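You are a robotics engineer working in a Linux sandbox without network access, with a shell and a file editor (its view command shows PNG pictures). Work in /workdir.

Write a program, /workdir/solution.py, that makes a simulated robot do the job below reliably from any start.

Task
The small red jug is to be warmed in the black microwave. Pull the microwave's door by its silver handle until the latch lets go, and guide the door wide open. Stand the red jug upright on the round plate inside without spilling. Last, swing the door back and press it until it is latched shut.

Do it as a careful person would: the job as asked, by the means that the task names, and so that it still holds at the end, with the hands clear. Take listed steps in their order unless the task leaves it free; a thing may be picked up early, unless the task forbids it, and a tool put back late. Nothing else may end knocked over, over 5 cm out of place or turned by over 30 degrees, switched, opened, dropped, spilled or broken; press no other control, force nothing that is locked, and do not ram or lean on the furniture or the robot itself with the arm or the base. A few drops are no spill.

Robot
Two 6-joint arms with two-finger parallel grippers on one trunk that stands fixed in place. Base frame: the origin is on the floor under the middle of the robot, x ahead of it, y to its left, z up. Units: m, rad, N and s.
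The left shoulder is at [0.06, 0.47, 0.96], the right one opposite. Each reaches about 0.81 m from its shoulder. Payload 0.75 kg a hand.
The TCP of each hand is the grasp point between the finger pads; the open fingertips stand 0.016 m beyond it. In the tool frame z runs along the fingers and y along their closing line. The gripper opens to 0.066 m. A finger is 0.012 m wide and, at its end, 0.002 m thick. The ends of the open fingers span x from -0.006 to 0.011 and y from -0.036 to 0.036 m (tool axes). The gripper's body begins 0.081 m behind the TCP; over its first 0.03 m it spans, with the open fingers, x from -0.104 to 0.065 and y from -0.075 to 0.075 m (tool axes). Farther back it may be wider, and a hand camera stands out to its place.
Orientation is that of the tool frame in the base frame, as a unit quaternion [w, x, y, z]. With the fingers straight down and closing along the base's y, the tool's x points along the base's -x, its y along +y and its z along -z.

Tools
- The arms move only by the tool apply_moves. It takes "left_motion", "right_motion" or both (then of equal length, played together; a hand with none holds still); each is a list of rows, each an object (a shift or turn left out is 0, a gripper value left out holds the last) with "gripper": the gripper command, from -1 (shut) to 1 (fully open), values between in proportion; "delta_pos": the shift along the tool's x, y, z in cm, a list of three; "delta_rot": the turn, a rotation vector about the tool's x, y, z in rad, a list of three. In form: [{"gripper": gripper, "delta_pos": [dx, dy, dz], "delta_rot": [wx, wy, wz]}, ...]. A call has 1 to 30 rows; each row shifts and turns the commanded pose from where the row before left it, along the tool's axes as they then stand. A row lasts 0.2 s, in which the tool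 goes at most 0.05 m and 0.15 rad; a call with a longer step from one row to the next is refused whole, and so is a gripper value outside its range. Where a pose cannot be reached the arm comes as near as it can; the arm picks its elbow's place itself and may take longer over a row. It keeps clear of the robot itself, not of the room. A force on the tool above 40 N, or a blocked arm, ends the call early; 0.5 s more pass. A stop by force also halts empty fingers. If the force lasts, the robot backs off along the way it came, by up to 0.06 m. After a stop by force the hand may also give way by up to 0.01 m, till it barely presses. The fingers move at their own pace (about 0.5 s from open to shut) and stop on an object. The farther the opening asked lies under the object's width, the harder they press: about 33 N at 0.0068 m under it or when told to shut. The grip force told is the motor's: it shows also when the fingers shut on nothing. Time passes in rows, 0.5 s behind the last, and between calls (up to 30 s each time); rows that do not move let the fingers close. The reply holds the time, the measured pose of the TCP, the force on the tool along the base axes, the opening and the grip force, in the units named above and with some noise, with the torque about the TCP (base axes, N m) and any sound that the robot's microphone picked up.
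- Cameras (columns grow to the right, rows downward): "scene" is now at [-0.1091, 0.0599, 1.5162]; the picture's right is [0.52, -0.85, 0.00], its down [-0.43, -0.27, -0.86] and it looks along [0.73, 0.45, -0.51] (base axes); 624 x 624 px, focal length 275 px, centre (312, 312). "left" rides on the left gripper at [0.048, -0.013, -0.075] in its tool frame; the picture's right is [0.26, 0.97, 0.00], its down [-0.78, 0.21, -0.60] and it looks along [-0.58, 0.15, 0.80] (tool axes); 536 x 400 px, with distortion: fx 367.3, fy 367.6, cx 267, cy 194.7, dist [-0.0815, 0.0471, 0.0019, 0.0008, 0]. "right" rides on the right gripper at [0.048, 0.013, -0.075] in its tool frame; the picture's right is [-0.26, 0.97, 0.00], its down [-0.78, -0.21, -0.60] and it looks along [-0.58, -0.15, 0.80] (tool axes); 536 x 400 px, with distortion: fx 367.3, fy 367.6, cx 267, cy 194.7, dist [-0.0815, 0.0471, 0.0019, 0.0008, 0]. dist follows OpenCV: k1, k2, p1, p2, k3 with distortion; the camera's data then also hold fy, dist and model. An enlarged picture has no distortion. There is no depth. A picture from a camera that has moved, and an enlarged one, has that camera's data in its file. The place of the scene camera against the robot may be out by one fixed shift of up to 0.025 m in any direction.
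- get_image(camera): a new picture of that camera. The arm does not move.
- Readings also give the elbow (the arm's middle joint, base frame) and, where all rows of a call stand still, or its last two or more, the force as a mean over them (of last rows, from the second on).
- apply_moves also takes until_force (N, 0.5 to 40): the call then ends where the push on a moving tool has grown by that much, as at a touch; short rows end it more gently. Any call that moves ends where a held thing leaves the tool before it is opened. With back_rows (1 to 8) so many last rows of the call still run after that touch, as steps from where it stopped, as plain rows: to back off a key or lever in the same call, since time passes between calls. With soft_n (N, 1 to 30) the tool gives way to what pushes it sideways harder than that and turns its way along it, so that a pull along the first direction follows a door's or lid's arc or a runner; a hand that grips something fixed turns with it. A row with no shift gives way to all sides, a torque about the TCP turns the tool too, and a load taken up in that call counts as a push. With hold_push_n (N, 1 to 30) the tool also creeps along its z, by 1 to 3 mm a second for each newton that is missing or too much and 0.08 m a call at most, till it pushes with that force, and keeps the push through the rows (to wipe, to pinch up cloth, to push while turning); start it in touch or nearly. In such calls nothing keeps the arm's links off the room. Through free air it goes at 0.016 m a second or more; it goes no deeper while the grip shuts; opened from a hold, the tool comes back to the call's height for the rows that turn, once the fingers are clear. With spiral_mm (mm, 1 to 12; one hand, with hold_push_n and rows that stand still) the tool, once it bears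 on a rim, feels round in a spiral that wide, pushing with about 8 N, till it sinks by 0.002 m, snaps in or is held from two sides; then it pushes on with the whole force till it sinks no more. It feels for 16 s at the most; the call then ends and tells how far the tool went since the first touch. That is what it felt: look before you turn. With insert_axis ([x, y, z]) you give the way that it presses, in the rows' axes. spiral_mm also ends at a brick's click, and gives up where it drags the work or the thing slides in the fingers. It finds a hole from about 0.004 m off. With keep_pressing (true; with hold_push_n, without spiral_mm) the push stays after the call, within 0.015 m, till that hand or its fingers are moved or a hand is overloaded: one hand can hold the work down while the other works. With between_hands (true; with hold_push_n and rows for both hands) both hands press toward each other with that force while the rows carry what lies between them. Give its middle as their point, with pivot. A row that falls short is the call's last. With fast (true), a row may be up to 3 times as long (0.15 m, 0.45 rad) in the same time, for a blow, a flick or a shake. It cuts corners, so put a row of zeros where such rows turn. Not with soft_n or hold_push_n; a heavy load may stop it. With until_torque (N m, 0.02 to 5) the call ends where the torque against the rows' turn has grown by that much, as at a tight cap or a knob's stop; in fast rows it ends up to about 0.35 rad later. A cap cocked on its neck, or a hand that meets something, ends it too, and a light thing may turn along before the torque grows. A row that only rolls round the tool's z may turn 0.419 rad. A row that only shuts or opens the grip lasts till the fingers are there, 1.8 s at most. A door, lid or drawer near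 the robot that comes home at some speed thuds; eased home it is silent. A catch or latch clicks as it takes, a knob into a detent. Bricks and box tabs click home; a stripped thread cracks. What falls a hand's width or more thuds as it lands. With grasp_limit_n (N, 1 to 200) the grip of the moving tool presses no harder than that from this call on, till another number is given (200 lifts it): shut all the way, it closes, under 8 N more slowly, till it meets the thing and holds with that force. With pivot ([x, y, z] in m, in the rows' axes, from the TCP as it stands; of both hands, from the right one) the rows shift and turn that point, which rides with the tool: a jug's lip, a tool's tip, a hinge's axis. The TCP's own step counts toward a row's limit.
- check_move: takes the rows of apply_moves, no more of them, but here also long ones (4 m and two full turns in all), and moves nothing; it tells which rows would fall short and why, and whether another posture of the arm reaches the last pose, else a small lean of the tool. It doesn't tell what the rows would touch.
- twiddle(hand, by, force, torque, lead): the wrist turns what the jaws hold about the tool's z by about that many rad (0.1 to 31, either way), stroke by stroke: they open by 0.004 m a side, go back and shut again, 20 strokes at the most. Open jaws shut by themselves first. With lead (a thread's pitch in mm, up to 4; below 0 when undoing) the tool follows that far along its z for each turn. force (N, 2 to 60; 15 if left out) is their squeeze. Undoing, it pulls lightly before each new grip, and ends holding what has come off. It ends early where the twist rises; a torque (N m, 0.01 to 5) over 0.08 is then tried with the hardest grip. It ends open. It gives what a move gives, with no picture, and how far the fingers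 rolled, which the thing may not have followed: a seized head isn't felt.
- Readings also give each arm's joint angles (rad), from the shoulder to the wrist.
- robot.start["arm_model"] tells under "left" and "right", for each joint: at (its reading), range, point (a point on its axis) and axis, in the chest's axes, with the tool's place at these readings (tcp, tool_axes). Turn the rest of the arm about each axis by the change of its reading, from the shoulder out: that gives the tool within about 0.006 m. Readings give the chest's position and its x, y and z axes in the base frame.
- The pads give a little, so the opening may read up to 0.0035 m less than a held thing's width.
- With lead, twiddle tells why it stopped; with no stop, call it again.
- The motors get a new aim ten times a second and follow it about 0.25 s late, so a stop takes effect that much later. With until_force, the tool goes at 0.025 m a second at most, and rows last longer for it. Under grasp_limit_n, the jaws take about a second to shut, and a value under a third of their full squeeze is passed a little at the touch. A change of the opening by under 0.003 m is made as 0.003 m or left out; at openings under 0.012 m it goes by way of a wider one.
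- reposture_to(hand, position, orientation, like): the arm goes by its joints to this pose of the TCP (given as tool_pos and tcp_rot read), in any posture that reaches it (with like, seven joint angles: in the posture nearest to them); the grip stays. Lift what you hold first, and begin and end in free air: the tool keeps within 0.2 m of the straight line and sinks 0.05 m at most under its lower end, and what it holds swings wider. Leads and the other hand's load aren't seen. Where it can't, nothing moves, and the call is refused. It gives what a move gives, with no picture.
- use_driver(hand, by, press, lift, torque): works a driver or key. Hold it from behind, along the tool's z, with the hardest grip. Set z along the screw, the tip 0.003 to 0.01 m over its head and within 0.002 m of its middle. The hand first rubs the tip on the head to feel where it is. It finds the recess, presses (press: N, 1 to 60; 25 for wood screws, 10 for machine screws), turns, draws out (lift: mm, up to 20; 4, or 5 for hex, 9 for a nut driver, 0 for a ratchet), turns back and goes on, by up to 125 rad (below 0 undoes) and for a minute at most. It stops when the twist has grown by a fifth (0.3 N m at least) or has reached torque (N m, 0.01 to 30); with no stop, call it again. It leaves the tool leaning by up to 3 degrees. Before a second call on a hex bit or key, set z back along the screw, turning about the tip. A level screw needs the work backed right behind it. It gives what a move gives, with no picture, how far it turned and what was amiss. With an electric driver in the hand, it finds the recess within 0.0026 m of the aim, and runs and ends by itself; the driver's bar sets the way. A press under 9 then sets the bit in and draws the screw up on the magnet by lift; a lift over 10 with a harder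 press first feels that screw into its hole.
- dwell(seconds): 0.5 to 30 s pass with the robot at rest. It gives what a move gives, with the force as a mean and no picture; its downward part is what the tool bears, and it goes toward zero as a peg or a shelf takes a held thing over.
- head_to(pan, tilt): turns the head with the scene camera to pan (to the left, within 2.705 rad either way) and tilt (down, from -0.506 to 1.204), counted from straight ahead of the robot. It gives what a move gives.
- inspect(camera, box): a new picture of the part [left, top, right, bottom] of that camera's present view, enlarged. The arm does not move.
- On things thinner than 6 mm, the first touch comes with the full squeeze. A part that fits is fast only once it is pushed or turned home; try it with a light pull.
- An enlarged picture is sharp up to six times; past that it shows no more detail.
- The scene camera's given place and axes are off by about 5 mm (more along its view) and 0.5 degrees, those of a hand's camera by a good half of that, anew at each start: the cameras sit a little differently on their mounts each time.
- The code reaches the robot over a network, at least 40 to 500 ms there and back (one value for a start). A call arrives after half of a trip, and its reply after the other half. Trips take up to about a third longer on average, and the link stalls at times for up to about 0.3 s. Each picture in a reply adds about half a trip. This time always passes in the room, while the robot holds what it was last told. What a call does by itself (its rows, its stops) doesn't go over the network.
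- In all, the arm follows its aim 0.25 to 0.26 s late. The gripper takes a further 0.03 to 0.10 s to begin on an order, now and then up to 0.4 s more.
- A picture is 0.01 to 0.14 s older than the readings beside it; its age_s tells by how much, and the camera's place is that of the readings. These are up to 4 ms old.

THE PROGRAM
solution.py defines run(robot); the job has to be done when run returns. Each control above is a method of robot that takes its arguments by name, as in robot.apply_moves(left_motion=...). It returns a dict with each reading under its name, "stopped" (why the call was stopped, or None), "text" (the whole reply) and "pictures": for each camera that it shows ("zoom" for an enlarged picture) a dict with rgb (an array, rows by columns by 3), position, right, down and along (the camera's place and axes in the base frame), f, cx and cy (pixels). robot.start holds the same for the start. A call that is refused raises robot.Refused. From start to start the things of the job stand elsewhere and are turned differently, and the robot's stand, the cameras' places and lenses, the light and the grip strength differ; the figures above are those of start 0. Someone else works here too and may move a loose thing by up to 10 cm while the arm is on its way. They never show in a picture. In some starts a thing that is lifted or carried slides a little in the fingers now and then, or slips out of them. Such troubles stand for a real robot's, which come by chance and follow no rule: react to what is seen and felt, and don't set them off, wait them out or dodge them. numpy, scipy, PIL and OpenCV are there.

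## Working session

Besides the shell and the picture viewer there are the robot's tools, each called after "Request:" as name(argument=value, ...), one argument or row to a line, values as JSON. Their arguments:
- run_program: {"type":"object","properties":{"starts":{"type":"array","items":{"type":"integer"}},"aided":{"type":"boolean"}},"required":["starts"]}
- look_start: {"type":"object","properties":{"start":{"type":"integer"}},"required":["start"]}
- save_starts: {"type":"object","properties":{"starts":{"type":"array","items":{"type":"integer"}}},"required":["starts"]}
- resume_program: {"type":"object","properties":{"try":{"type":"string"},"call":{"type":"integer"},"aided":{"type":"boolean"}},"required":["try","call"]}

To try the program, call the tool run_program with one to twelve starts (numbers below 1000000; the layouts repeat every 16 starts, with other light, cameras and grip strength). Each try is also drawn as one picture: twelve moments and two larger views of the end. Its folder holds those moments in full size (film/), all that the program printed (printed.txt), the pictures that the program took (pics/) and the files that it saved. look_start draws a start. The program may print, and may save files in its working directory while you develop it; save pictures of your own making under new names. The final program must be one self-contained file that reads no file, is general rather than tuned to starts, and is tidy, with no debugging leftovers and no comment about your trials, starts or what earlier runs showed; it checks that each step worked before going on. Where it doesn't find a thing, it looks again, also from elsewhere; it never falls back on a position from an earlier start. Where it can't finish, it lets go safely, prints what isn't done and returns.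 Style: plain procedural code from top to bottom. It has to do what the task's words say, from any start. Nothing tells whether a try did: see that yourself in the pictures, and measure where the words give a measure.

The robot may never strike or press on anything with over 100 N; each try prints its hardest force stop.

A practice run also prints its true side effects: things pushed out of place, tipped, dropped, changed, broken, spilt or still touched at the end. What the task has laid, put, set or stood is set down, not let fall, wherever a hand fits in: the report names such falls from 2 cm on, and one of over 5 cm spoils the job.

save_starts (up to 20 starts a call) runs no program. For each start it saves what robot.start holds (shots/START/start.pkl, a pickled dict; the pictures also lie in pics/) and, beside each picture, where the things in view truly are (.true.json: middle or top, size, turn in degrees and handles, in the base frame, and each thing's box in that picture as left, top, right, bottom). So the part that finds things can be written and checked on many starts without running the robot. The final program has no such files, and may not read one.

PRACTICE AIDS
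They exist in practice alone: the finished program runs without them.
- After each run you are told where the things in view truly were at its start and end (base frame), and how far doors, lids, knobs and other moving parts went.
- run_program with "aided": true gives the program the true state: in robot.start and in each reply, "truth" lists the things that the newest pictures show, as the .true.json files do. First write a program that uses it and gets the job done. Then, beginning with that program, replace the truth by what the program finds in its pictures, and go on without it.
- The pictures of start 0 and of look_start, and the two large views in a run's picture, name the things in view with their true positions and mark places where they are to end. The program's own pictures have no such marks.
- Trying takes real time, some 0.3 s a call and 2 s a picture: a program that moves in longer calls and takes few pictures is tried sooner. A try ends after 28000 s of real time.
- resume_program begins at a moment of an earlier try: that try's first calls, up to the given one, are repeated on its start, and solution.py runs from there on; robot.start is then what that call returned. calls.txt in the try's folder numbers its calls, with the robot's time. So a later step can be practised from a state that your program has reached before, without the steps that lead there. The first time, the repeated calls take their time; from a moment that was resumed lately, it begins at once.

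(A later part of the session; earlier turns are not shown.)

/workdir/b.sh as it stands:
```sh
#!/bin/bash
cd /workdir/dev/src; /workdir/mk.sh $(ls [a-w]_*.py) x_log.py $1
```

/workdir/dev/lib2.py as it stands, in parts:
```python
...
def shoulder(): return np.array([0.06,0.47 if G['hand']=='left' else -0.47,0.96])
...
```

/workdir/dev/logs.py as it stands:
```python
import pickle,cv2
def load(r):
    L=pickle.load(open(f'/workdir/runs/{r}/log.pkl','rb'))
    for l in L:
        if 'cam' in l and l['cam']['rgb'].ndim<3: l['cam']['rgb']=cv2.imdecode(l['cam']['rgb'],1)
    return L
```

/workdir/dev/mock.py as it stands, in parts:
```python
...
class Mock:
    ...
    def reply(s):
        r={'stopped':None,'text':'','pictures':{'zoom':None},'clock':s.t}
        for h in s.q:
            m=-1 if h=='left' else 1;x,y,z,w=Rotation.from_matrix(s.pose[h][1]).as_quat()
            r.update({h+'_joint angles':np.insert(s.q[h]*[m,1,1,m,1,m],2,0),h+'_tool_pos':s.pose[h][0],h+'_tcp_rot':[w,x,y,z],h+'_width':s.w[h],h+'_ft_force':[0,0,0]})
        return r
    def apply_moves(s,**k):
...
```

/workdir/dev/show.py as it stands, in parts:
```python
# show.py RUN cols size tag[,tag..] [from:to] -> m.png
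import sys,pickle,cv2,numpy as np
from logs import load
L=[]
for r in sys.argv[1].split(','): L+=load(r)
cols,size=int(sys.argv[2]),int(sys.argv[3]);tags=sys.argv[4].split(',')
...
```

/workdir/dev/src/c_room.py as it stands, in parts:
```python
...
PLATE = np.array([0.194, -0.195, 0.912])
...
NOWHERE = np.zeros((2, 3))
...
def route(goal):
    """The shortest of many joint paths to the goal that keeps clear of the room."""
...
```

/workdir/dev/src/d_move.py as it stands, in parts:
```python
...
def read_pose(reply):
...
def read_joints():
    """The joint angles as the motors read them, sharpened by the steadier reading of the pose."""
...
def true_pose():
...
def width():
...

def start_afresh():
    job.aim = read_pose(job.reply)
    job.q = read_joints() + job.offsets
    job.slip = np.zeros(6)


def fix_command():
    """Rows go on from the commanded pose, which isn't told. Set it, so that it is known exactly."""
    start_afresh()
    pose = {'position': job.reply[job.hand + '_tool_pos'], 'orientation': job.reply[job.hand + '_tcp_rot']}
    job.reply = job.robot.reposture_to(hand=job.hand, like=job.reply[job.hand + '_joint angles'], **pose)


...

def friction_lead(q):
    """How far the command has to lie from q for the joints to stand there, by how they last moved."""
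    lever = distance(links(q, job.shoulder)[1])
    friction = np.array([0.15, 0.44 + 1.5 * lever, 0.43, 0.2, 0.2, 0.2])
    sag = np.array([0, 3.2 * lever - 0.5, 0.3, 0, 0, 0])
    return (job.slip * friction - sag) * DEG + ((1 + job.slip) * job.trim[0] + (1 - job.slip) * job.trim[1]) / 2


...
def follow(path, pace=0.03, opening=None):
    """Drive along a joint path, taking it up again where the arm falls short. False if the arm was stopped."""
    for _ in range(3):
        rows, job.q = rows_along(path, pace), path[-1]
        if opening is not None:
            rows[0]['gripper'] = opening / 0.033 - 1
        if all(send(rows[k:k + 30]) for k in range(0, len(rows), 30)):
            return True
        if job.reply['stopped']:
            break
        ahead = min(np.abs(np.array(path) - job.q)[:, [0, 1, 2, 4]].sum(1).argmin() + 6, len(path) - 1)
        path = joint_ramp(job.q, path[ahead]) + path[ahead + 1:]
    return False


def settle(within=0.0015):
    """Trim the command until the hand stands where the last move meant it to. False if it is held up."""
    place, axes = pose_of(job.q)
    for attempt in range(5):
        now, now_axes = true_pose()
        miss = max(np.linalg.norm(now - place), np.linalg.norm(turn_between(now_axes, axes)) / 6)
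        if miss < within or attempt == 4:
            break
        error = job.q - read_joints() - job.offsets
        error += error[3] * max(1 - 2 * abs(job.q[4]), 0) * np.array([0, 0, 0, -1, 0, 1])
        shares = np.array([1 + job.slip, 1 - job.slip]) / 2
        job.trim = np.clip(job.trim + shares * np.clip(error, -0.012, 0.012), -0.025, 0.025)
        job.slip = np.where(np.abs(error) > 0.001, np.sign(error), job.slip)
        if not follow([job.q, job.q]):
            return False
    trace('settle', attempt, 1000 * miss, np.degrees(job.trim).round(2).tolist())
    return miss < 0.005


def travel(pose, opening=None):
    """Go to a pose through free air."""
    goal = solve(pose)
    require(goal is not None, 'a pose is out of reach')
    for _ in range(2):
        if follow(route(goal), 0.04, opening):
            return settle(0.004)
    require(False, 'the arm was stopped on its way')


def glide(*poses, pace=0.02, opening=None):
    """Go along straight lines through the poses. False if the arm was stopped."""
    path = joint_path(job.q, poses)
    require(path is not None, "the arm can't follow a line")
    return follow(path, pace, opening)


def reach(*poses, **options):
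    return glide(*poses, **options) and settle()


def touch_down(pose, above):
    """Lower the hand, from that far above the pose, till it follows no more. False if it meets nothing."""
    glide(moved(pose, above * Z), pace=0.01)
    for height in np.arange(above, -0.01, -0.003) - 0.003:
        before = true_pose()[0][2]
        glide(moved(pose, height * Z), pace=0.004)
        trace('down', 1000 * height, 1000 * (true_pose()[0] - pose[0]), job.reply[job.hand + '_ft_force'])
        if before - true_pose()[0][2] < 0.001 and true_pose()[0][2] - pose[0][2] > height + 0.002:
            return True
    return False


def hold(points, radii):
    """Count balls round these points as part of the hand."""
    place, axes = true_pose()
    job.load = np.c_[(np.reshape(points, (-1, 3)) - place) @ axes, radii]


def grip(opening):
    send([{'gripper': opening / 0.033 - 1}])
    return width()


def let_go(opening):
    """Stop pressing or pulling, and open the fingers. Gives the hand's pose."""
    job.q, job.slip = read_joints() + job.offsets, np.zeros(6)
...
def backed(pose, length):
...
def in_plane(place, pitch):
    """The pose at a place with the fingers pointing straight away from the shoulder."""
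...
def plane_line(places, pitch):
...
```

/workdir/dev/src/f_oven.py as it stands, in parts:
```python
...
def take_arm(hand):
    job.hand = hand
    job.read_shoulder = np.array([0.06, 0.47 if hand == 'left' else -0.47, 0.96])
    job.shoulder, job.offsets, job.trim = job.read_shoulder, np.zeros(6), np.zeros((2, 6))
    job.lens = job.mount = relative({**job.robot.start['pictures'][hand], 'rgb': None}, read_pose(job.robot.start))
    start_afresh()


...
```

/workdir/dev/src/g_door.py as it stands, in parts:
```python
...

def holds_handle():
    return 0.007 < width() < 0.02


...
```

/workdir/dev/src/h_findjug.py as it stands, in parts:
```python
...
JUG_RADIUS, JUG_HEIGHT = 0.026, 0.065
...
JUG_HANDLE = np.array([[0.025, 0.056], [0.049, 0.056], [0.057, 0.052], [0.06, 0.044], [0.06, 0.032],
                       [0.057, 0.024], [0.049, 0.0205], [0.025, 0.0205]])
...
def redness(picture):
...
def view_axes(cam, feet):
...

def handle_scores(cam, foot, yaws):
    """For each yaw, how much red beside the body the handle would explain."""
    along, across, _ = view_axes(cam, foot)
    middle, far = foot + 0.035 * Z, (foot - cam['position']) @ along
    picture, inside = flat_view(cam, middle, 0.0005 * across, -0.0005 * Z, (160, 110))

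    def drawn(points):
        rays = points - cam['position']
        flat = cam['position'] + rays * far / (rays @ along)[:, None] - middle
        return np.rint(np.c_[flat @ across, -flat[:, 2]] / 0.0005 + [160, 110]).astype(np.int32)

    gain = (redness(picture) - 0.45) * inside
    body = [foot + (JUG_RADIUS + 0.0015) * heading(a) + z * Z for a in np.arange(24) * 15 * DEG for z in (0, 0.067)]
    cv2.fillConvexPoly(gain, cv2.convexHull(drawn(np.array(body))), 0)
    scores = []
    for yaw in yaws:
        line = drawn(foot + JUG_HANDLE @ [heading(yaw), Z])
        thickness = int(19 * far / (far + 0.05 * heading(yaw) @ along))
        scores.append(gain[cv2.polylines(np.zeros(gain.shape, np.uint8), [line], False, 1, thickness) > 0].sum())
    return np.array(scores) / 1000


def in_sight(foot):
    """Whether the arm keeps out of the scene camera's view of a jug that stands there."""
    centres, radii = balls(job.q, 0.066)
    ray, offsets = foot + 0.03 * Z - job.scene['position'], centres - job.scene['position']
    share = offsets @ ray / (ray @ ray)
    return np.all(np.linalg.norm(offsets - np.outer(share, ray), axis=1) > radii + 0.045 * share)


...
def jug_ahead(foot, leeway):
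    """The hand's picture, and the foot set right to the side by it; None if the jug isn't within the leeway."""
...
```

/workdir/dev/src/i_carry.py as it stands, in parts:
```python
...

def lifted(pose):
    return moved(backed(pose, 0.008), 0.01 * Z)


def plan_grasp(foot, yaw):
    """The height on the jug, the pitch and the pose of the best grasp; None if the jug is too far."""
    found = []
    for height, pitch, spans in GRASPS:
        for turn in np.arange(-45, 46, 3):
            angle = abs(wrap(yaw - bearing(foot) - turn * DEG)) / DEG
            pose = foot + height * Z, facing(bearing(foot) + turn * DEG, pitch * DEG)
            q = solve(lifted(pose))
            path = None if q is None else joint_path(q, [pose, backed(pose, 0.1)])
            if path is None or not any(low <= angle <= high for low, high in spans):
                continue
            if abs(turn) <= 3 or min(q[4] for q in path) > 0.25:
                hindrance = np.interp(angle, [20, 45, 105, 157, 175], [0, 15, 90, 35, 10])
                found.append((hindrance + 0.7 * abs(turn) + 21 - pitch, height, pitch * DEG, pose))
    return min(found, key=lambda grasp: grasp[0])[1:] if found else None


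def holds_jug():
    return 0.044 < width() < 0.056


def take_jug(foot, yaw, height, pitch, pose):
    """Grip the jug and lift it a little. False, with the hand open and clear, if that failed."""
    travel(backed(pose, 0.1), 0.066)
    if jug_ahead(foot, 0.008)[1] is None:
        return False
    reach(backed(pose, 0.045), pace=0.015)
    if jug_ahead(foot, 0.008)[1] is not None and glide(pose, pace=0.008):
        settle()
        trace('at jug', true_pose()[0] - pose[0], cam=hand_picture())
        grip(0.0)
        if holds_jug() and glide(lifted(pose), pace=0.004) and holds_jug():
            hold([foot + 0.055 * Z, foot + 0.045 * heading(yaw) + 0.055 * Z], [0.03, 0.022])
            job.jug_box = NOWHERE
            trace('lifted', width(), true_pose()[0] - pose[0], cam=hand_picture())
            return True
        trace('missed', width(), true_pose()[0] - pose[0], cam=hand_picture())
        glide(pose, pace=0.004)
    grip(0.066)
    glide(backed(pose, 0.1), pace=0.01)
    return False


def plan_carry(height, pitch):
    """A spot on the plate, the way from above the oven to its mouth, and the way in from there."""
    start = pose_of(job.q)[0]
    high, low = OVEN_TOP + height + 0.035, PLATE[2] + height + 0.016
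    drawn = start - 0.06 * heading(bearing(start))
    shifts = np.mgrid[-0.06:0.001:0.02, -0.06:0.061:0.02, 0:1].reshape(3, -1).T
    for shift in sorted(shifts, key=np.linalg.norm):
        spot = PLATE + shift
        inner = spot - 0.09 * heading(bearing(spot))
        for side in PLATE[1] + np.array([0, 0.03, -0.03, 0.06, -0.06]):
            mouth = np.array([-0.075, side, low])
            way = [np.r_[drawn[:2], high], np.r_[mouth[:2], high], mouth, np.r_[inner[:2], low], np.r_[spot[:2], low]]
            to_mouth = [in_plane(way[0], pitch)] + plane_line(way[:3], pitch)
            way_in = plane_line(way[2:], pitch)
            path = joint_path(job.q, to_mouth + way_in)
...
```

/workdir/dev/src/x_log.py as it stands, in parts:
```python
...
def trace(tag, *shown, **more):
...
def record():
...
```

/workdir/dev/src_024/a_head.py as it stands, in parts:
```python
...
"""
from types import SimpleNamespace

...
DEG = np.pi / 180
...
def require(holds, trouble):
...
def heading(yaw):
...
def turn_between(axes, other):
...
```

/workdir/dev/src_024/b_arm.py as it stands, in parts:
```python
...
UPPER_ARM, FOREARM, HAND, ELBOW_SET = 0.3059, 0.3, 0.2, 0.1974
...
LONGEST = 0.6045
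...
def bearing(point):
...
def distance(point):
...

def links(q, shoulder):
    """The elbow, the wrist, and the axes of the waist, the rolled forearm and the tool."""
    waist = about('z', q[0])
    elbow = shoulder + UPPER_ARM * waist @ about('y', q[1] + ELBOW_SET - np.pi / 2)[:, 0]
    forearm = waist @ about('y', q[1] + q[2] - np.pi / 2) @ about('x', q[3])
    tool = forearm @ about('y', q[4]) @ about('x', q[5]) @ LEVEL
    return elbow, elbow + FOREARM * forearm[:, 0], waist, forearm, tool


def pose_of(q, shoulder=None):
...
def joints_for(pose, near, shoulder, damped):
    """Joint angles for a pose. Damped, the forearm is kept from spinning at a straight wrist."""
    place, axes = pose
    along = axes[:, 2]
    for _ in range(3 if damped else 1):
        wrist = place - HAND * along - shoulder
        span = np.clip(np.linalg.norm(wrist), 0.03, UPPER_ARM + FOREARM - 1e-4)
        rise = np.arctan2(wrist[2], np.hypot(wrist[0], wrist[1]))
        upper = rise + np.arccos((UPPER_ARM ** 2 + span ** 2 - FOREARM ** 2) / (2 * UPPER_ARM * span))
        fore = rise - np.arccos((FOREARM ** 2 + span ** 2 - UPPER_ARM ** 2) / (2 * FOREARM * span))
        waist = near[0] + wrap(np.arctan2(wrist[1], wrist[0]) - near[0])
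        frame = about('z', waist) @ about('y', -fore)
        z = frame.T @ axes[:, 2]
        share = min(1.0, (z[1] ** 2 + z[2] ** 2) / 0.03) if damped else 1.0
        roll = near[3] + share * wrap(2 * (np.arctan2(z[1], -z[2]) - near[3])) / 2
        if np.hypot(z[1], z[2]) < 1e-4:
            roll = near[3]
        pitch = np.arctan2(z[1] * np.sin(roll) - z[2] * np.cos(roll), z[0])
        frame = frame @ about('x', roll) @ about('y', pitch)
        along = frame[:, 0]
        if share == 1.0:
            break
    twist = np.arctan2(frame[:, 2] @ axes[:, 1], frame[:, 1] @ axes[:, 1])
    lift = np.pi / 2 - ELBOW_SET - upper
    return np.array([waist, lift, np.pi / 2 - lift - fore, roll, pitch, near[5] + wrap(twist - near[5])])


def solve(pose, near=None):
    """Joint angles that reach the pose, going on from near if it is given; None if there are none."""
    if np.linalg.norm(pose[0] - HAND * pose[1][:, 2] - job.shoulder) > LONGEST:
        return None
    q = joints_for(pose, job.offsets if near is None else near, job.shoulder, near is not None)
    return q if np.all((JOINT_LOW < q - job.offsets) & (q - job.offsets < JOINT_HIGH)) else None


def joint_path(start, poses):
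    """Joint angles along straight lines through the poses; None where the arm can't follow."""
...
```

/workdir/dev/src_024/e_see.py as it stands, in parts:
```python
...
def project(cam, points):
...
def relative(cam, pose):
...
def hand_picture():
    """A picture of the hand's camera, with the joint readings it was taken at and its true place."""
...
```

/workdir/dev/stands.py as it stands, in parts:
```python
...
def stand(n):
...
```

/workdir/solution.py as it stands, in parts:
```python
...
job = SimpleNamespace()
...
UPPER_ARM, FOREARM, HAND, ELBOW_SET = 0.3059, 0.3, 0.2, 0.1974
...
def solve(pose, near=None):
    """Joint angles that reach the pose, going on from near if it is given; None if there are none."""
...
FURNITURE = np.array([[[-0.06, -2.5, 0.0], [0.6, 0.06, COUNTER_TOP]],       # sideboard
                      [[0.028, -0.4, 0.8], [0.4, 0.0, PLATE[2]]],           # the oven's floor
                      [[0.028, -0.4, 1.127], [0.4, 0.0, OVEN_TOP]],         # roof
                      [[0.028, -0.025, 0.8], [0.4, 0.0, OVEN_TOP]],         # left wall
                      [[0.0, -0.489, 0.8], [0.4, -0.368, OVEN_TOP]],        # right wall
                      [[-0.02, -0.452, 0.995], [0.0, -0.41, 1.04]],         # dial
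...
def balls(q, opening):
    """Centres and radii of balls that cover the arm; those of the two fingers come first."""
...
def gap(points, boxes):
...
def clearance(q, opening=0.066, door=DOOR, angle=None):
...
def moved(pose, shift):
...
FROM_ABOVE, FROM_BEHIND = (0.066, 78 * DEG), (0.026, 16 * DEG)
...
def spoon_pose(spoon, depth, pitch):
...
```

View /workdir/m.png

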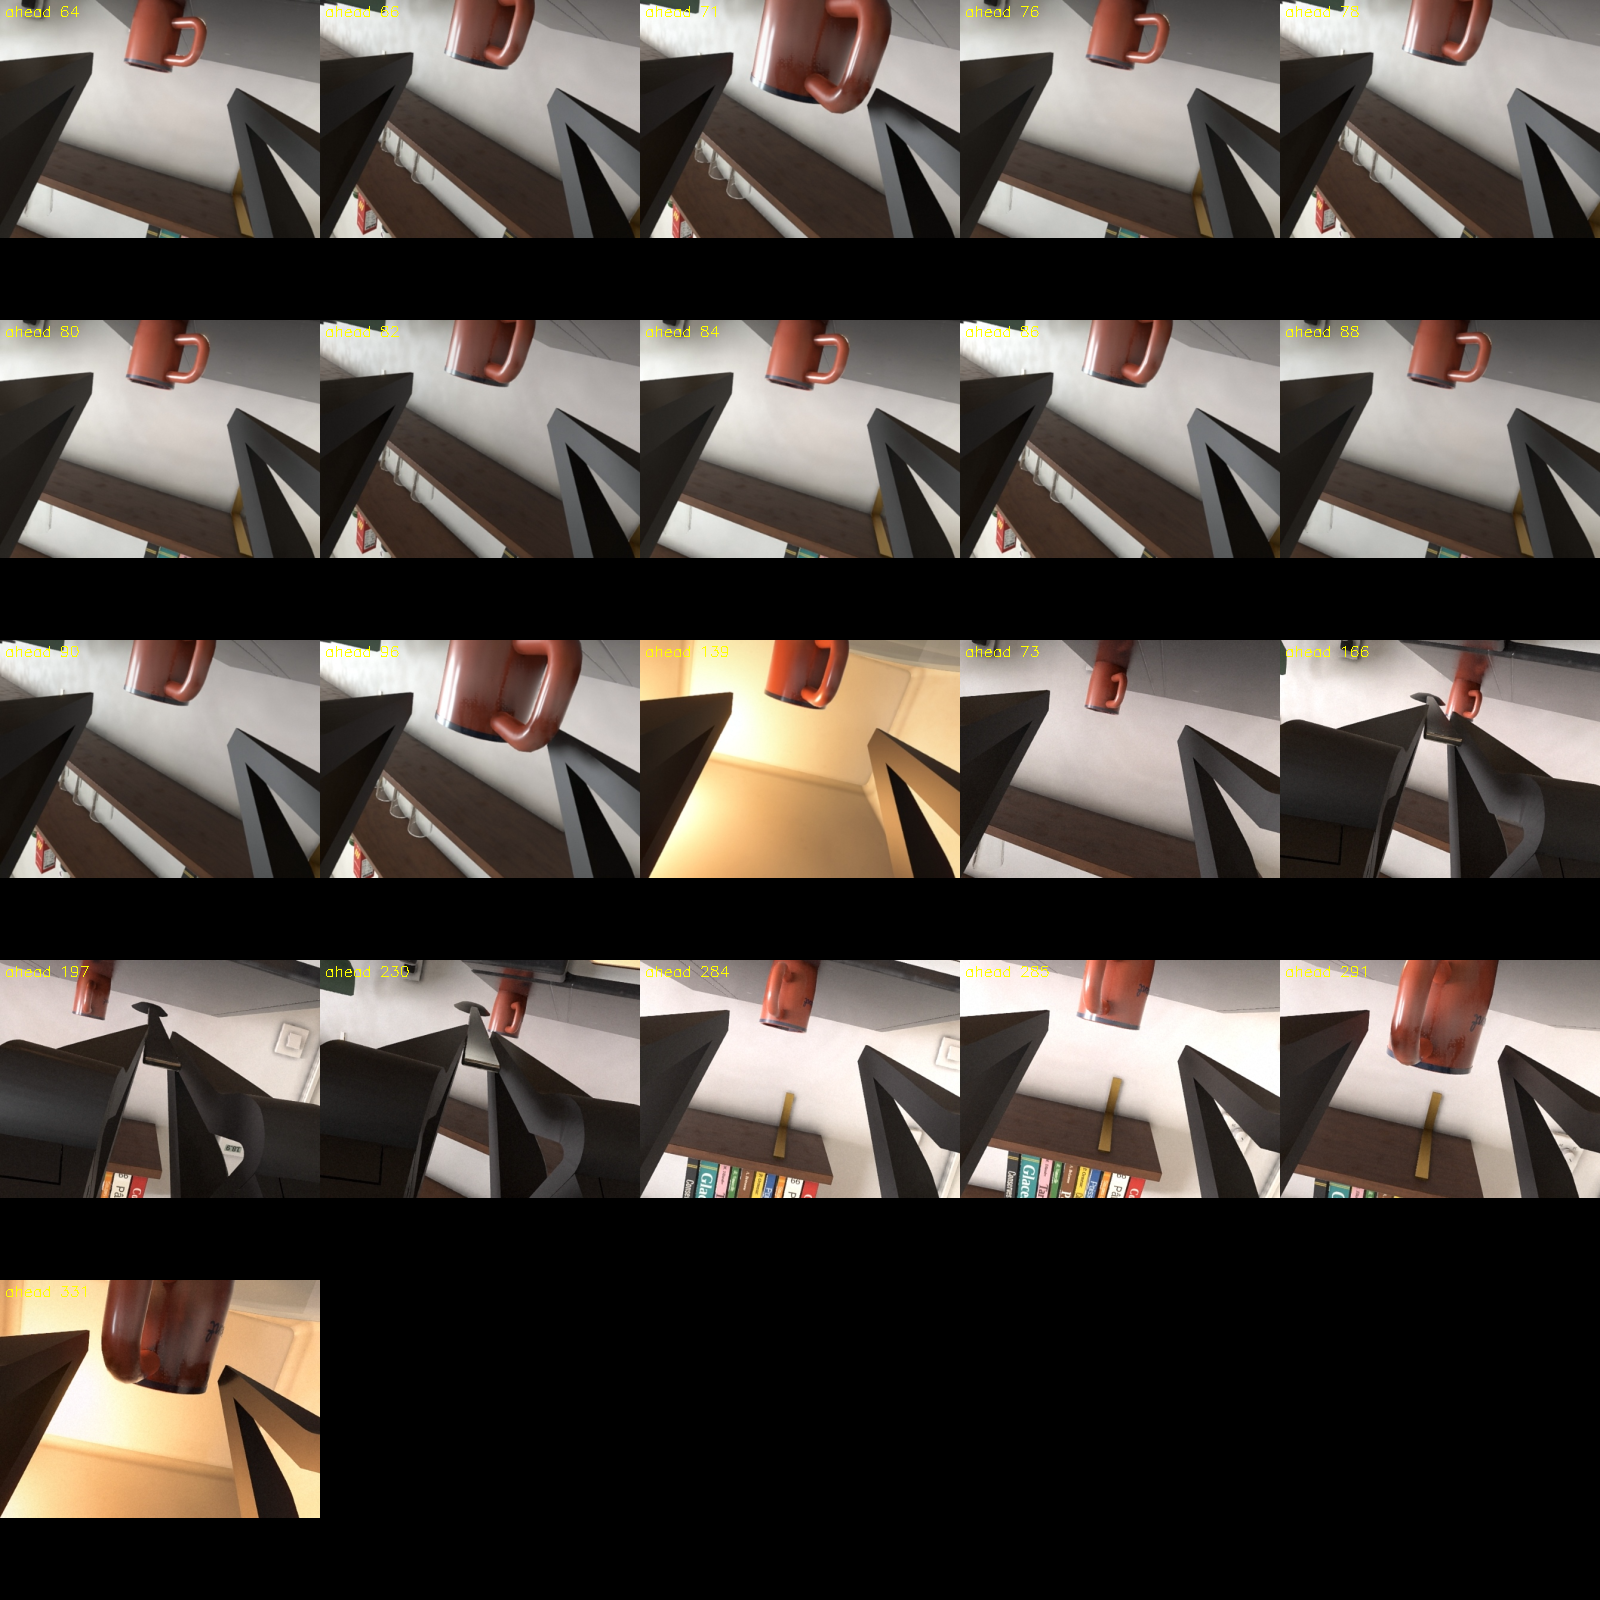

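```bash
cd /workdir; ./b.sh r4.py; cd dev; cat > t21.py <<'E'
from stands import *
from logs import load
np.set_printoptions(precision=2,suppress=True,linewidth=200)
def overlap(cam, foot, yaw):
    shape = np.zeros(cam['rgb'].shape[:2], np.uint8)
    body = [foot + JUG_RADIUS * heading(a) + z * Z for a in np.arange(24) * 15 * DEG for z in (0, 0.062)]
    cv2.fillConvexPoly(shape, cv2.convexHull(project(cam, body).astype(np.int32)), 1)
    handle = foot + JUG_HANDLE @ [heading(yaw), Z]
    scale = cam['f'] / ((handle.mean(0) - cam['position']) @ cam['along'])
    cv2.polylines(shape, [project(cam, handle).astype(np.int32)], False, 1, int(0.0095 * scale))
    red = redness(cam['rgb']) > 0.5
    near = cv2.distanceTransform(1 - shape, cv2.DIST_L2, 3) < 0.025 * scale
    return (red & (shape > 0)).sum() / max((red & near | (shape > 0)).sum(), 1)
for r in sys.argv[1:]:
    yaw=None
    for l in load(r):
        if l['tag']=='plan': yaw=l['shown'][1]*DEG; ok=l['shown'][3] is not None
        if l['tag']=='ahead' and yaw is not None and ok and l['foot'][2]>1:
            cam,foot=l['cam'],l['foot'];al,ac,_=view_axes(cam,foot)
            print(r,int(l['clock']),'%.3f'%((foot-cam['position'])@al),np.array([overlap(cam,foot+d,yaw) for d in (0*X,.004*ac,-.004*ac,.008*ac,-.008*ac,.015*ac,-.015*ac,.015*al,-.015*al,.03*al,-.03*al,.05*al,-.05*al)]))
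E
python3 t21.py 025_start45 025_start36 025_start37
```

```text
025_start45 66 0.180 [0.81 0.79 0.68 0.72 0.57 0.55 0.4  0.79 0.72 0.74 0.6  0.67 0.45]
025_start45 71 0.128 [0.76 0.77 0.62 0.69 0.52 0.6  0.36 0.67 0.6  0.58 0.36 0.52 0.29]
025_start45 76 0.237 [0.81 0.81 0.67 0.68 0.55 0.52 0.49 0.72 0.8  0.63 0.67 0.52 0.58]
025_start45 78 0.180 [0.76 0.84 0.64 0.77 0.57 0.57 0.42 0.75 0.76 0.72 0.65 0.68 0.49]
025_start45 80 0.237 [0.78 0.85 0.64 0.71 0.55 0.52 0.5  0.69 0.8  0.62 0.69 0.52 0.6 ]
025_start45 82 0.180 [0.82 0.79 0.68 0.72 0.58 0.54 0.41 0.8  0.72 0.75 0.61 0.68 0.45]
025_start45 84 0.237 [0.83 0.8  0.69 0.67 0.57 0.51 0.49 0.73 0.8  0.63 0.67 0.52 0.57]
025_start45 86 0.179 [0.83 0.78 0.7  0.71 0.58 0.53 0.43 0.82 0.72 0.77 0.6  0.69 0.44]
025_start45 88 0.237 [0.82 0.81 0.68 0.67 0.56 0.51 0.49 0.73 0.8  0.64 0.67 0.53 0.58]
025_start45 90 0.179 [0.81 0.79 0.68 0.72 0.57 0.54 0.4  0.8  0.72 0.75 0.61 0.68 0.45]
025_start45 96 0.127 [0.76 0.76 0.62 0.66 0.51 0.58 0.37 0.64 0.58 0.56 0.34 0.52 0.3 ]
025_start36 69 0.183 [0.89 0.76 0.81 0.67 0.67 0.55 0.51 0.8  0.75 0.68 0.61 0.6  0.52]
025_start36 75 0.131 [0.81 0.71 0.74 0.65 0.62 0.53 0.49 0.71 0.66 0.62 0.5  0.54 0.36]
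025_start37 285 0.184 [0.91 0.82 0.8  0.7  0.69 0.54 0.51 0.9  0.83 0.86 0.74 0.8  0.64]
025_start37 290 0.133 [0.89 0.81 0.81 0.69 0.69 0.51 0.52 0.87 0.75 0.77 0.6  0.64 0.42]
```

```bash
cd /workdir/dev; cat > t22.py <<'E'
from stands import *
import solution as S
np.set_printoptions(precision=3,suppress=True,linewidth=200)
for depth,pitch in((.066,78),(.072,72),(.075,70)):
  for y,yaw in((-.483,-22),(-.465,-26),(-.455,-30),(-.445,-33),(-.435,-36)):
    out=[]
    for n in 'AB':
        stand(n);job.door=92*DEG;job.drawer=.235
        sp=np.array([-.115,y,.86]),yaw*DEG
        pose=spoon_pose(sp,depth,pitch*DEG)
        cs=[];spans=[]
        for up in(.012,.04):
            p=moved(pose,up*Z);q=solve(p);spans.append(np.linalg.norm(p[0]-HAND*p[1][:,2]-job.shoulder))
            if q is not None:
                c,r=balls(q,.03);cs.append((gap(c[8:],FURNITURE)-r[8:]).min())
        pb=moved(spoon_pose(sp,*FROM_BEHIND),.0015*Z);qb=solve(pb)
        pts=np.array([sp[0]+f*heading(sp[1])+.01*Z for f in(.1,.12,.14,.163,.175)]);sc=(gap(pts,FURNITURE[1:])-[.004,.004,.012,.02,.019]).min()
        out.append('%s span %s clear %s behind q3 %.2f q4 %.2f cl %.3f spoon %.3f'%(n,np.array(spans),np.array(cs),qb[3],qb[4],clearance(qb,.036),sc))
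    print(depth,pitch,y,yaw,' | '.join(out))
E
python3 t22.py; python3 t19.py A .2 -.35 | cut -c1-150
```

```text
0.066 78 -0.483 -22 A span [0.597 0.603] clear [0.008 0.008] behind q3 -0.51 q4 -0.75 cl 0.010 spoon 0.012 | B span [0.547 0.554] clear [0.008 0.008] behind q3 -0.16 q4 -0.85 cl 0.010 spoon 0.012
0.066 78 -0.465 -26 A span [0.587 0.594] clear [-0.001 -0.001] behind q3 -0.30 q4 -0.75 cl 0.010 spoon 0.019 | B span [0.539 0.546] clear [-0.001 -0.001] behind q3 0.04 q4 -0.86 cl 0.010 spoon 0.019
0.066 78 -0.455 -30 A span [0.582 0.589] clear [-0.002 -0.002] behind q3 -0.13 q4 -0.76 cl 0.010 spoon 0.019 | B span [0.535 0.542] clear [-0.002 -0.002] behind q3 0.21 q4 -0.88 cl 0.010 spoon 0.019
0.066 78 -0.445 -33 A span [0.577 0.583] clear [-0.004 -0.004] behind q3 0.02 q4 -0.77 cl 0.010 spoon 0.020 | B span [0.531 0.538] clear [-0.004 -0.004] behind q3 0.35 q4 -0.89 cl 0.010 spoon 0.020
0.066 78 -0.435 -36 A span [0.571 0.578] clear [-0.004 -0.004] behind q3 0.16 q4 -0.79 cl 0.010 spoon 0.016 | B span [0.527 0.534] clear [-0.004 -0.004] behind q3 0.48 q4 -0.91 cl 0.010 spoon 0.016
0.072 72 -0.483 -22 A span [0.581 0.587] clear [0.008 0.008] behind q3 -0.51 q4 -0.75 cl 0.010 spoon 0.012 | B span [0.53  0.537] clear [0.008 0.008] behind q3 -0.16 q4 -0.85 cl 0.010 spoon 0.012
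0.072 72 -0.465 -26 A span [0.571 0.577] clear [-0. -0.] behind q3 -0.30 q4 -0.75 cl 0.010 spoon 0.019 | B span [0.522 0.529] clear [-0. -0.] behind q3 0.04 q4 -0.86 cl 0.010 spoon 0.019
0.072 72 -0.455 -30 A span [0.565 0.572] clear [0. 0.] behind q3 -0.13 q4 -0.76 cl 0.010 spoon 0.019 | B span [0.518 0.525] clear [0. 0.] behind q3 0.21 q4 -0.88 cl 0.010 spoon 0.019
0.072 72 -0.445 -33 A span [0.56  0.567] clear [-0. -0.] behind q3 0.02 q4 -0.77 cl 0.010 spoon 0.020 | B span [0.514 0.522] clear [-0. -0.] behind q3 0.35 q4 -0.89 cl 0.010 spoon 0.020
0.072 72 -0.435 -36 A span [0.555 0.561] clear [0.001 0.001] behind q3 0.16 q4 -0.79 cl 0.010 spoon 0.016 | B span [0.511 0.518] clear [0.001 0.001] behind q3 0.48 q4 -0.91 cl 0.010 spoon 0.016
0.075 70 -0.483 -22 A span [0.576 0.583] clear [0.008 0.008] behind q3 -0.51 q4 -0.75 cl 0.010 spoon 0.012 | B span [0.525 0.532] clear [0.008 0.008] behind q3 -0.16 q4 -0.85 cl 0.010 spoon 0.012
0.075 70 -0.465 -26 A span [0.566 0.573] clear [0.001 0.001] behind q3 -0.30 q4 -0.75 cl 0.010 spoon 0.019 | B span [0.518 0.525] clear [0.001 0.001] behind q3 0.04 q4 -0.86 cl 0.010 spoon 0.019
0.075 70 -0.455 -30 A span [0.561 0.567] clear [0.001 0.001] behind q3 -0.13 q4 -0.76 cl 0.010 spoon 0.019 | B span [0.514 0.521] clear [0.001 0.001] behind q3 0.21 q4 -0.88 cl 0.010 spoon 0.019
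0.075 70 -0.445 -33 A span [0.555 0.562] clear [0.001 0.001] behind q3 0.02 q4 -0.77 cl 0.010 spoon 0.020 | B span [0.51  0.517] clear [0.001 0.001] behind q3 0.35 q4 -0.89 cl 0.010 spoon 0.020
0.075 70 -0.435 -36 A span [0.55  0.557] clear [0.002 0.002] behind q3 0.16 q4 -0.79 cl 0.010 spoon 0.016 | B span [0.506 0.513] clear [0.002 0.002] behind q3 0.48 q4 -0.91 cl 0.010 spoon 0.016
slide_drawer 1017 n= 60 clear 0.074 (0.80) wrist -0.48.. 0.86 roll max 0.00 elbow 1.62..2.55 end [-0.19  -0.216  0.835]Traceback (most recent call last):
  File "/workdir/dev/t19.py", line 31, in <module>
    S.fetch_spoon();S.rake_jug();S.return_spoon();print(job.robot.t,job.robot.calls)
    ~~~~~~~~~~~~~^^
  File "/workdir/solution.py", line 1111, in fetch_spoon
    slide_drawer(DRAWER_OUT)
    ~~~~~~~~~~~~^^^^^^^^^^^^
  File "/workdir/solution.py", line 1017, in slide_drawer
    travel(backed(pose, 0.14), 0.034)
    ~~~~~~^^^^^^^^^^^^^^^^^^^^^^^^^^^
  File "/workdir/solution.py", line 333, in travel
    return settle(0.004)
  File "/workdir/solution.py", line 323, in settle
    trace('settle', attempt, 1000 * miss, np.degrees(job.trim).round(2).tolist())
                                                     ^^^^^^^^
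AttributeError: 'types.SimpleNamespace' object has no attribute 'trim'
```

```bash
cd /workdir/dev; python3 show.py 025_start37,024_start16 3 500 swept 0:3; cat ../runs/025_start37/printed.txt | tail -5; ls ../runs/025_start37 ../runs/025_start37/film
```

```text
    require(holds_spoon(), "the spoon wasn't caught")
    ~~~~~~~^^^^^^^^^^^^^^^^^^^^^^^^^^^^^^^^^^^^^^^^^^
  File "solution.py", line 20, in require
    raise RuntimeError(trouble)
RuntimeError: the spoon wasn't caught
../runs/025_start37:
calls.txt
film
film.png
log.pkl
pics
printed.txt
solution.py
state_armed.pkl
state_drawer.pkl
state_open.pkl
state_placed.pkl
state_raked.pkl
state_staged.pkl
trace.txt

../runs/025_start37/film:
00_0s.png
01_15s.png
02_41s.png
03_64s.png
04_84s.png
05_113s.png
06_137s.png
07_178s.png
08_212s.png
09_255s.png
10_315s.png
11_356s.png
```

View /workdir/m.png

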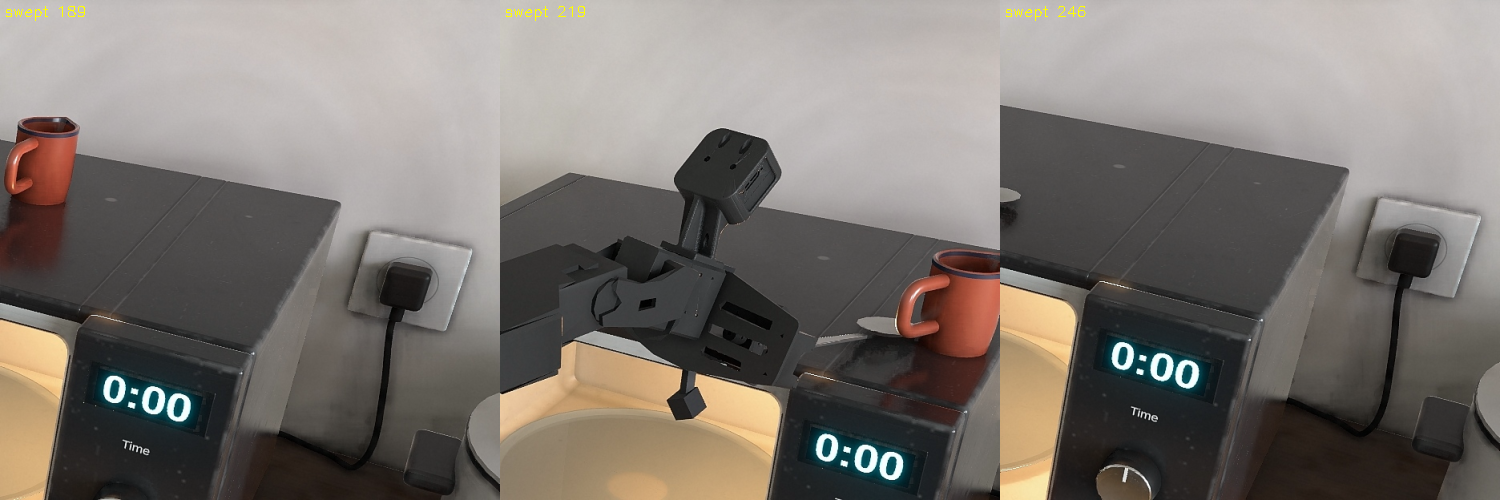

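```bash
cd /workdir/dev; rm -rf src_026; cp -r src src_026; cd src; python3 - <<'E'
import re
def sub(f,a,b):
    s=open(f).read(); assert s.count(a)==1,(f,a,s.count(a)); open(f,'w').write(s.replace(a,b))
def between(f,a,b,new):
    s=open(f).read(); i=s.index(a); j=s.index(b,i) if b else len(s); open(f,'w').write(s[:i]+new+s[j:])

sub('b_arm.py','''def links(q, shoulder):''','''def span(pose):
    """How far the wrist is from the shoulder."""
    return np.linalg.norm(pose[0] - HAND * pose[1][:, 2] - job.shoulder)


def links(q, shoulder):''')
sub('b_arm.py','''    if np.linalg.norm(pose[0] - HAND * pose[1][:, 2] - job.shoulder) > LONGEST:''','''    if span(pose) > LONGEST:''')
sub('b_arm.py','''        span = np.clip(np.linalg.norm(wrist), 0.03, UPPER_ARM + FOREARM - 1e-4)''','''        far = np.clip(np.linalg.norm(wrist), 0.03, UPPER_ARM + FOREARM - 1e-4)''')
sub('b_arm.py','''(UPPER_ARM ** 2 + span ** 2 - FOREARM ** 2) / (2 * UPPER_ARM * span)''','''(UPPER_ARM ** 2 + far ** 2 - FOREARM ** 2) / (2 * UPPER_ARM * far)''')
sub('b_arm.py','''(FOREARM ** 2 + span ** 2 - UPPER_ARM ** 2) / (2 * FOREARM * span)''','''(FOREARM ** 2 + far ** 2 - UPPER_ARM ** 2) / (2 * FOREARM * far)''')

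between('d_move.py','def start_afresh','def friction_lead','''def holds(narrowest, widest):
    return narrowest < width() < widest and job.reply[job.hand + '_grip_force'] > 6


def start_afresh():
    """Rows go on from the commanded pose, which isn't told. Set it to where the hand is."""
    job.aim, job.q, job.slip = read_pose(job.reply), read_joints() + job.offsets, np.zeros(6)
    pose = {'position': job.reply[job.hand + '_tool_pos'], 'orientation': job.reply[job.hand + '_tcp_rot']}
    with suppress(job.robot.Refused):
        job.reply = job.robot.reposture_to(hand=job.hand, like=job.reply[job.hand + '_joint angles'], **pose)
        trace('afresh', job.reply['stopped'], read_joints() + job.offsets - job.q)


def send(rows):
    """One call of the arm. False if it was cut short."""
    job.reply = job.robot.apply_moves(**{job.hand + '_motion': rows})
    job.heard += ''.join(line for line in job.reply['text'].splitlines() if line.startswith('heard'))
    job.stopped = job.reply['stopped']
    if job.stopped or 'out of reach' in job.reply['text']:
        trace('cut', job.reply['stopped'], [l for l in job.reply['text'].splitlines() if 'reach' in l or 'stop' in l], len(rows), job.q, read_joints() + job.offsets)
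        start_afresh()
        return False
    record()
    return True


''')
sub('d_move.py','''        if job.reply['stopped']:
            break''','''        if job.stopped:
            break''')
between('d_move.py','def settle','def glide','''def settle(within=0.0015):
    """Trim the command until the hand stands where the last move meant it to. False if it is held up."""
    place, axes = pose_of(job.q)
    for attempt in range(8):
        now, now_axes = true_pose()
        miss = max(np.linalg.norm(now - place), np.linalg.norm(turn_between(now_axes, axes)) / 6)
        if miss < within + 0.0004 * attempt:
            trace('settle', attempt, 1000 * miss, np.degrees(job.trim).round(2).tolist())
            return True
        error = job.q - read_joints() - job.offsets
        error += error[3] * max(1 - 2 * abs(job.q[4]), 0) * np.array([0, 0, 0, -1, 0, 1])
        shares = np.array([1 + job.slip, 1 - job.slip]) / 2
        job.trim = np.clip(job.trim + shares * np.clip(error, -0.012, 0.012), -0.025, 0.025)
        job.slip = np.where(np.abs(error) > 0.001, np.sign(error), job.slip)
        if not follow([job.q, job.q], 0.008):
            break
    trace('unsettled', attempt, 1000 * miss, np.degrees(job.trim).round(2).tolist())
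    job.trim = np.zeros((2, 6))
    return False


def travel(pose, opening=None):
    """Go to a pose through free air."""
    goal = solve(pose)
    require(goal is not None, 'a pose is out of reach')
    require(any(follow(route(goal), 0.04, opening) for _ in range(3)), 'the arm was stopped on its way')


''')
between('d_move.py','def reach(','def hold(','''def reach(*poses, **options):
    return glide(*poses, **options) and settle()


def carry(poses, pace):
    """Glide through the poses from the nearest one on, and once more if the arm is stopped."""
    for _ in range(2):
        nearest = np.argmin([np.linalg.norm(place - pose_of(job.q)[0]) for place, _ in poses])
        if glide(*poses[nearest:], pace=pace):
            return True
    return False


def touch_down(pose, above):
    """Lower the hand, from that far above the pose, till it follows no more.

    The higher it stalls, the farther the command goes on before that is taken for a touch.
    """
    glide(moved(pose, above * Z), pace=0.01)
    for height in np.arange(above, -0.011, -0.003) - 0.003:
        before = true_pose()[0][2] - pose[0][2]
        glide(moved(pose, height * Z), pace=0.004)
        now = true_pose()[0][2] - pose[0][2]
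        trace('down', 1000 * height, 1000 * (true_pose()[0] - pose[0]), job.reply[job.hand + '_ft_force'])
        if before - now < 0.001 and now - height > 0.0025 + np.clip(now, 0, 0.012):
            break


''')
sub('a_head.py','from types import','from contextlib import suppress\nfrom types import')
sub('f_oven.py','''    job.lens = job.mount = relative({**job.robot.start['pictures'][hand], 'rgb': None}, read_pose(job.robot.start))
    start_afresh()''','''    job.lens = job.mount = relative({**job.robot.start['pictures'][hand], 'rgb': None}, read_pose(job.robot.start))
    start_afresh()''')
sub('f_oven.py','''    fix_command()
''','''    job.q += job.offsets
''')
sub('g_door.py','''def holds_handle():
    return 0.007 < width() < 0.02''','''def holds_handle():
    return holds(0.007, 0.02)''')

# jug pictures
sub('h_findjug.py','''def handle_scores(cam, foot, yaws):''','''def body_points(foot, margin):
    return np.array([foot + (JUG_RADIUS + margin) * heading(angle) + z * Z
                     for angle in np.arange(24) * 15 * DEG for z in (0, 0.062 + 3 * margin)])


def handle_scores(cam, foot, yaws):''')
sub('h_findjug.py','''    body = [foot + (JUG_RADIUS + 0.0015) * heading(a) + z * Z for a in np.arange(24) * 15 * DEG for z in (0, 0.067)]
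    cv2.fillConvexPoly(gain, cv2.convexHull(drawn(np.array(body))), 0)''','''    cv2.fillConvexPoly(gain, cv2.convexHull(drawn(body_points(foot, 0.0015))), 0)''')
sub('h_findjug.py','''def in_sight(foot):''','''def jug_likeness(foot, yaw):
    """How well, from 0 to 1, the red in the hand's picture covers a jug that stands there."""
    cam, handle = hand_picture(), foot + JUG_HANDLE @ [heading(yaw), Z]
    scale = cam['f'] / ((handle.mean(0) - cam['position']) @ cam['along'])
    shape = np.zeros(cam['rgb'].shape[:2], np.uint8)
    cv2.fillConvexPoly(shape, cv2.convexHull(project(cam, body_points(foot, 0.0)).astype(np.int32)), 1)
    cv2.polylines(shape, [project(cam, handle).astype(np.int32)], False, 1, int(0.0095 * scale))
    red = (redness(cam['rgb']) > 0.5) & (cv2.distanceTransform(1 - shape, cv2.DIST_L2, 3) < 0.025 * scale)
    trace('like', (red & shape).sum() / max((red | shape).sum(), 1), cam=cam, foot=foot, yaw=yaw)
    return (red & shape).sum() / max((red | shape).sum(), 1)


def in_sight(foot):''')

between('i_carry.py','def lifted','def plan_grasp','''def lifted(pose):
    return moved(backed(pose, 0.008), 0.01 * Z)


def raised(pose):
    """The pose at the height for carrying, drawn back only as far as the arm's reach asks for."""
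    top = moved(pose, 0.035 * Z)
    while span(top) > 0.595:
        top = moved(top, -0.002 * heading(bearing(top[0])))
    return top


''')
between('i_carry.py','def holds_jug',None,'''def holds_jug():
    return holds(0.04, 0.056)


def take_jug(foot, yaw, pose, likeness):
    """Grip the jug and lift it. False, with the hand open and clear, if it has moved or didn't come along."""
    travel(backed(pose, 0.1), 0.066)
    settle(0.003)
    if jug_likeness(foot, yaw) < likeness:
        return False
    reach(backed(pose, 0.045), pace=0.015)
    if jug_likeness(foot, yaw) > likeness and glide(pose, pace=0.008):
        settle()
        trace('at jug', true_pose()[0] - pose[0], cam=hand_picture())
        grip(0.0)
        if holds_jug() and glide(lifted(pose), raised(pose), pace=0.006) and holds_jug():
            hold([foot + 0.08 * Z, foot + 0.045 * heading(yaw) + 0.08 * Z], [0.03, 0.022])
            job.jug_box = NOWHERE
            trace('lifted', width(), true_pose()[0] - pose[0], cam=hand_picture())
            return True
        trace('missed', width(), true_pose()[0] - pose[0], cam=hand_picture())
        if holds_jug():
            touch_down(pose, 0.006)
    glide(backed(let_go(0.066), 0.1), pace=0.01)
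    return False


def plan_carry(height, pitch):
    """A spot on the plate, the way to the oven's mouth and the way in; None if there is no free way.

    The jug goes in as high as the roof allows, since it may have slid down in the fingers.
    """
    start, low = pose_of(job.q)[0], PLATE[2] + height + 0.021
    drawn = start - 0.06 * heading(bearing(start))
    middle = PLATE - 0.025 * heading(bearing(PLATE))
    for shift in sorted(np.mgrid[-0.04:0.001:0.02, -0.06:0.061:0.02, 0:1].reshape(3, -1).T, key=np.linalg.norm):
        end = np.r_[(middle + shift)[:2], low]
        for side in PLATE[1] + np.array([0, 0.03, -0.03, 0.06, -0.06]):
            mouth, inner = np.array([-0.075, side, low + 0.02]), end - 0.075 * heading(bearing(end))
            to_mouth = [in_plane(drawn, pitch)] + plane_line([drawn, np.r_[mouth[:2], start[2]], mouth], pitch)
            way_in = plane_line([mouth, inner - 0.04 * heading(bearing(end)) + 0.012 * Z, inner, end], pitch)
            path = joint_path(job.q, to_mouth + way_in)
            if path is not None and all(clearance(q, 0.052) > 0.009 for q in path[:10:-3]):
                return middle + shift, to_mouth, way_in
    return None


def put_jug_in(height, pitch, pose):
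    """Carry the jug to the plate and stand it there, or else back to the pose at which it was taken."""
    plan, start = plan_carry(height, pitch), pose_of(job.q)
    spot, to_mouth, way_in = plan or (None, [], [])
    trace('carry', spot, to_mouth[-1:])
    if plan and carry(to_mouth, 0.018) and holds_jug():
        settle(0.003)
        trace('mouth', width(), true_pose()[0] - to_mouth[-1][0], cam=hand_picture())
        if carry(way_in, 0.012) and holds_jug():
            trace('inside', width(), true_pose()[0] - way_in[-1][0], cam=hand_picture())
            touch_down(in_plane(spot + height * Z, pitch), 0.018)
            rest = let_go(0.066)
            trace('released', true_pose()[0] - spot - height * Z)
            way_out = [step for step in way_in[::-1] if distance(step[0]) < distance(spot) - 0.074]
            glide(backed(rest, 0.03), way_out[0], pace=0.012)
            seen = jug_ahead(np.r_[rest[0][:2], PLATE[2]], 0.02)[1]
            carry(way_out + to_mouth[-1:], 0.02)
            require(seen is not None, "the jug isn't seen standing on the plate")
            return
    carry((way_in[::-1] + to_mouth[::-1] + [start]), 0.012)
    touch_down(pose, 0.018)
    glide(backed(let_go(0.066), 0.1), pace=0.01)
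    require(False, "the jug couldn't be carried to the plate")
''')
E
cat > /tmp/x.py <<'E'
E
grep -n "travel(" *.py | grep -v "^e[0-9]\|^r[0-9]"
```

```text
d_move.py:121:def travel(pose, opening=None):
f_oven.py:155:        travel((place, facing(yaw, pitch * DEG)))
g_door.py:46:    travel(backed(pose, 0.05), 0.045)
h_findjug.py:109:            travel(in_plane(job.shoulder + 0.3 * heading(bearing(middle) + outward * aside) + 0.32 * Z, 24 * DEG))
h_findjug.py:135:        travel(in_plane(foot - back * heading(bearing(foot)) + 0.09 * Z, 28 * DEG), 0.066)
i_carry.py:45:    travel(backed(pose, 0.1), 0.066)
j_drawer.py:14:            travel(in_plane(job.shoulder + 0.35 * heading(bearing(guess) + aside) + 0.35 * Z, 20 * DEG))
j_drawer.py:41:        travel(backed(pose, 0.14), 0.034)
k_spoon.py:28:        travel((end + 0.08 * along + aside * across - height * facing(yaw, pitch - 35 * DEG)[:, 2] + 0.03 * Z, axes), 0.066)
k_spoon.py:85:    travel(moved(spoon_pose(job.spoon_home, *FROM_ABOVE), 0.17 * Z))
k_spoon.py:145:    travel(moved(pose, 0.03 * Z - 0.06 * heading(spoon[1])), 0.036)
k_spoon.py:160:        travel(way_in[0])
k_spoon.py:173:    travel(moved(pose, 0.06 * Z - 0.15 * heading(SPOON_REST[1])))
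```

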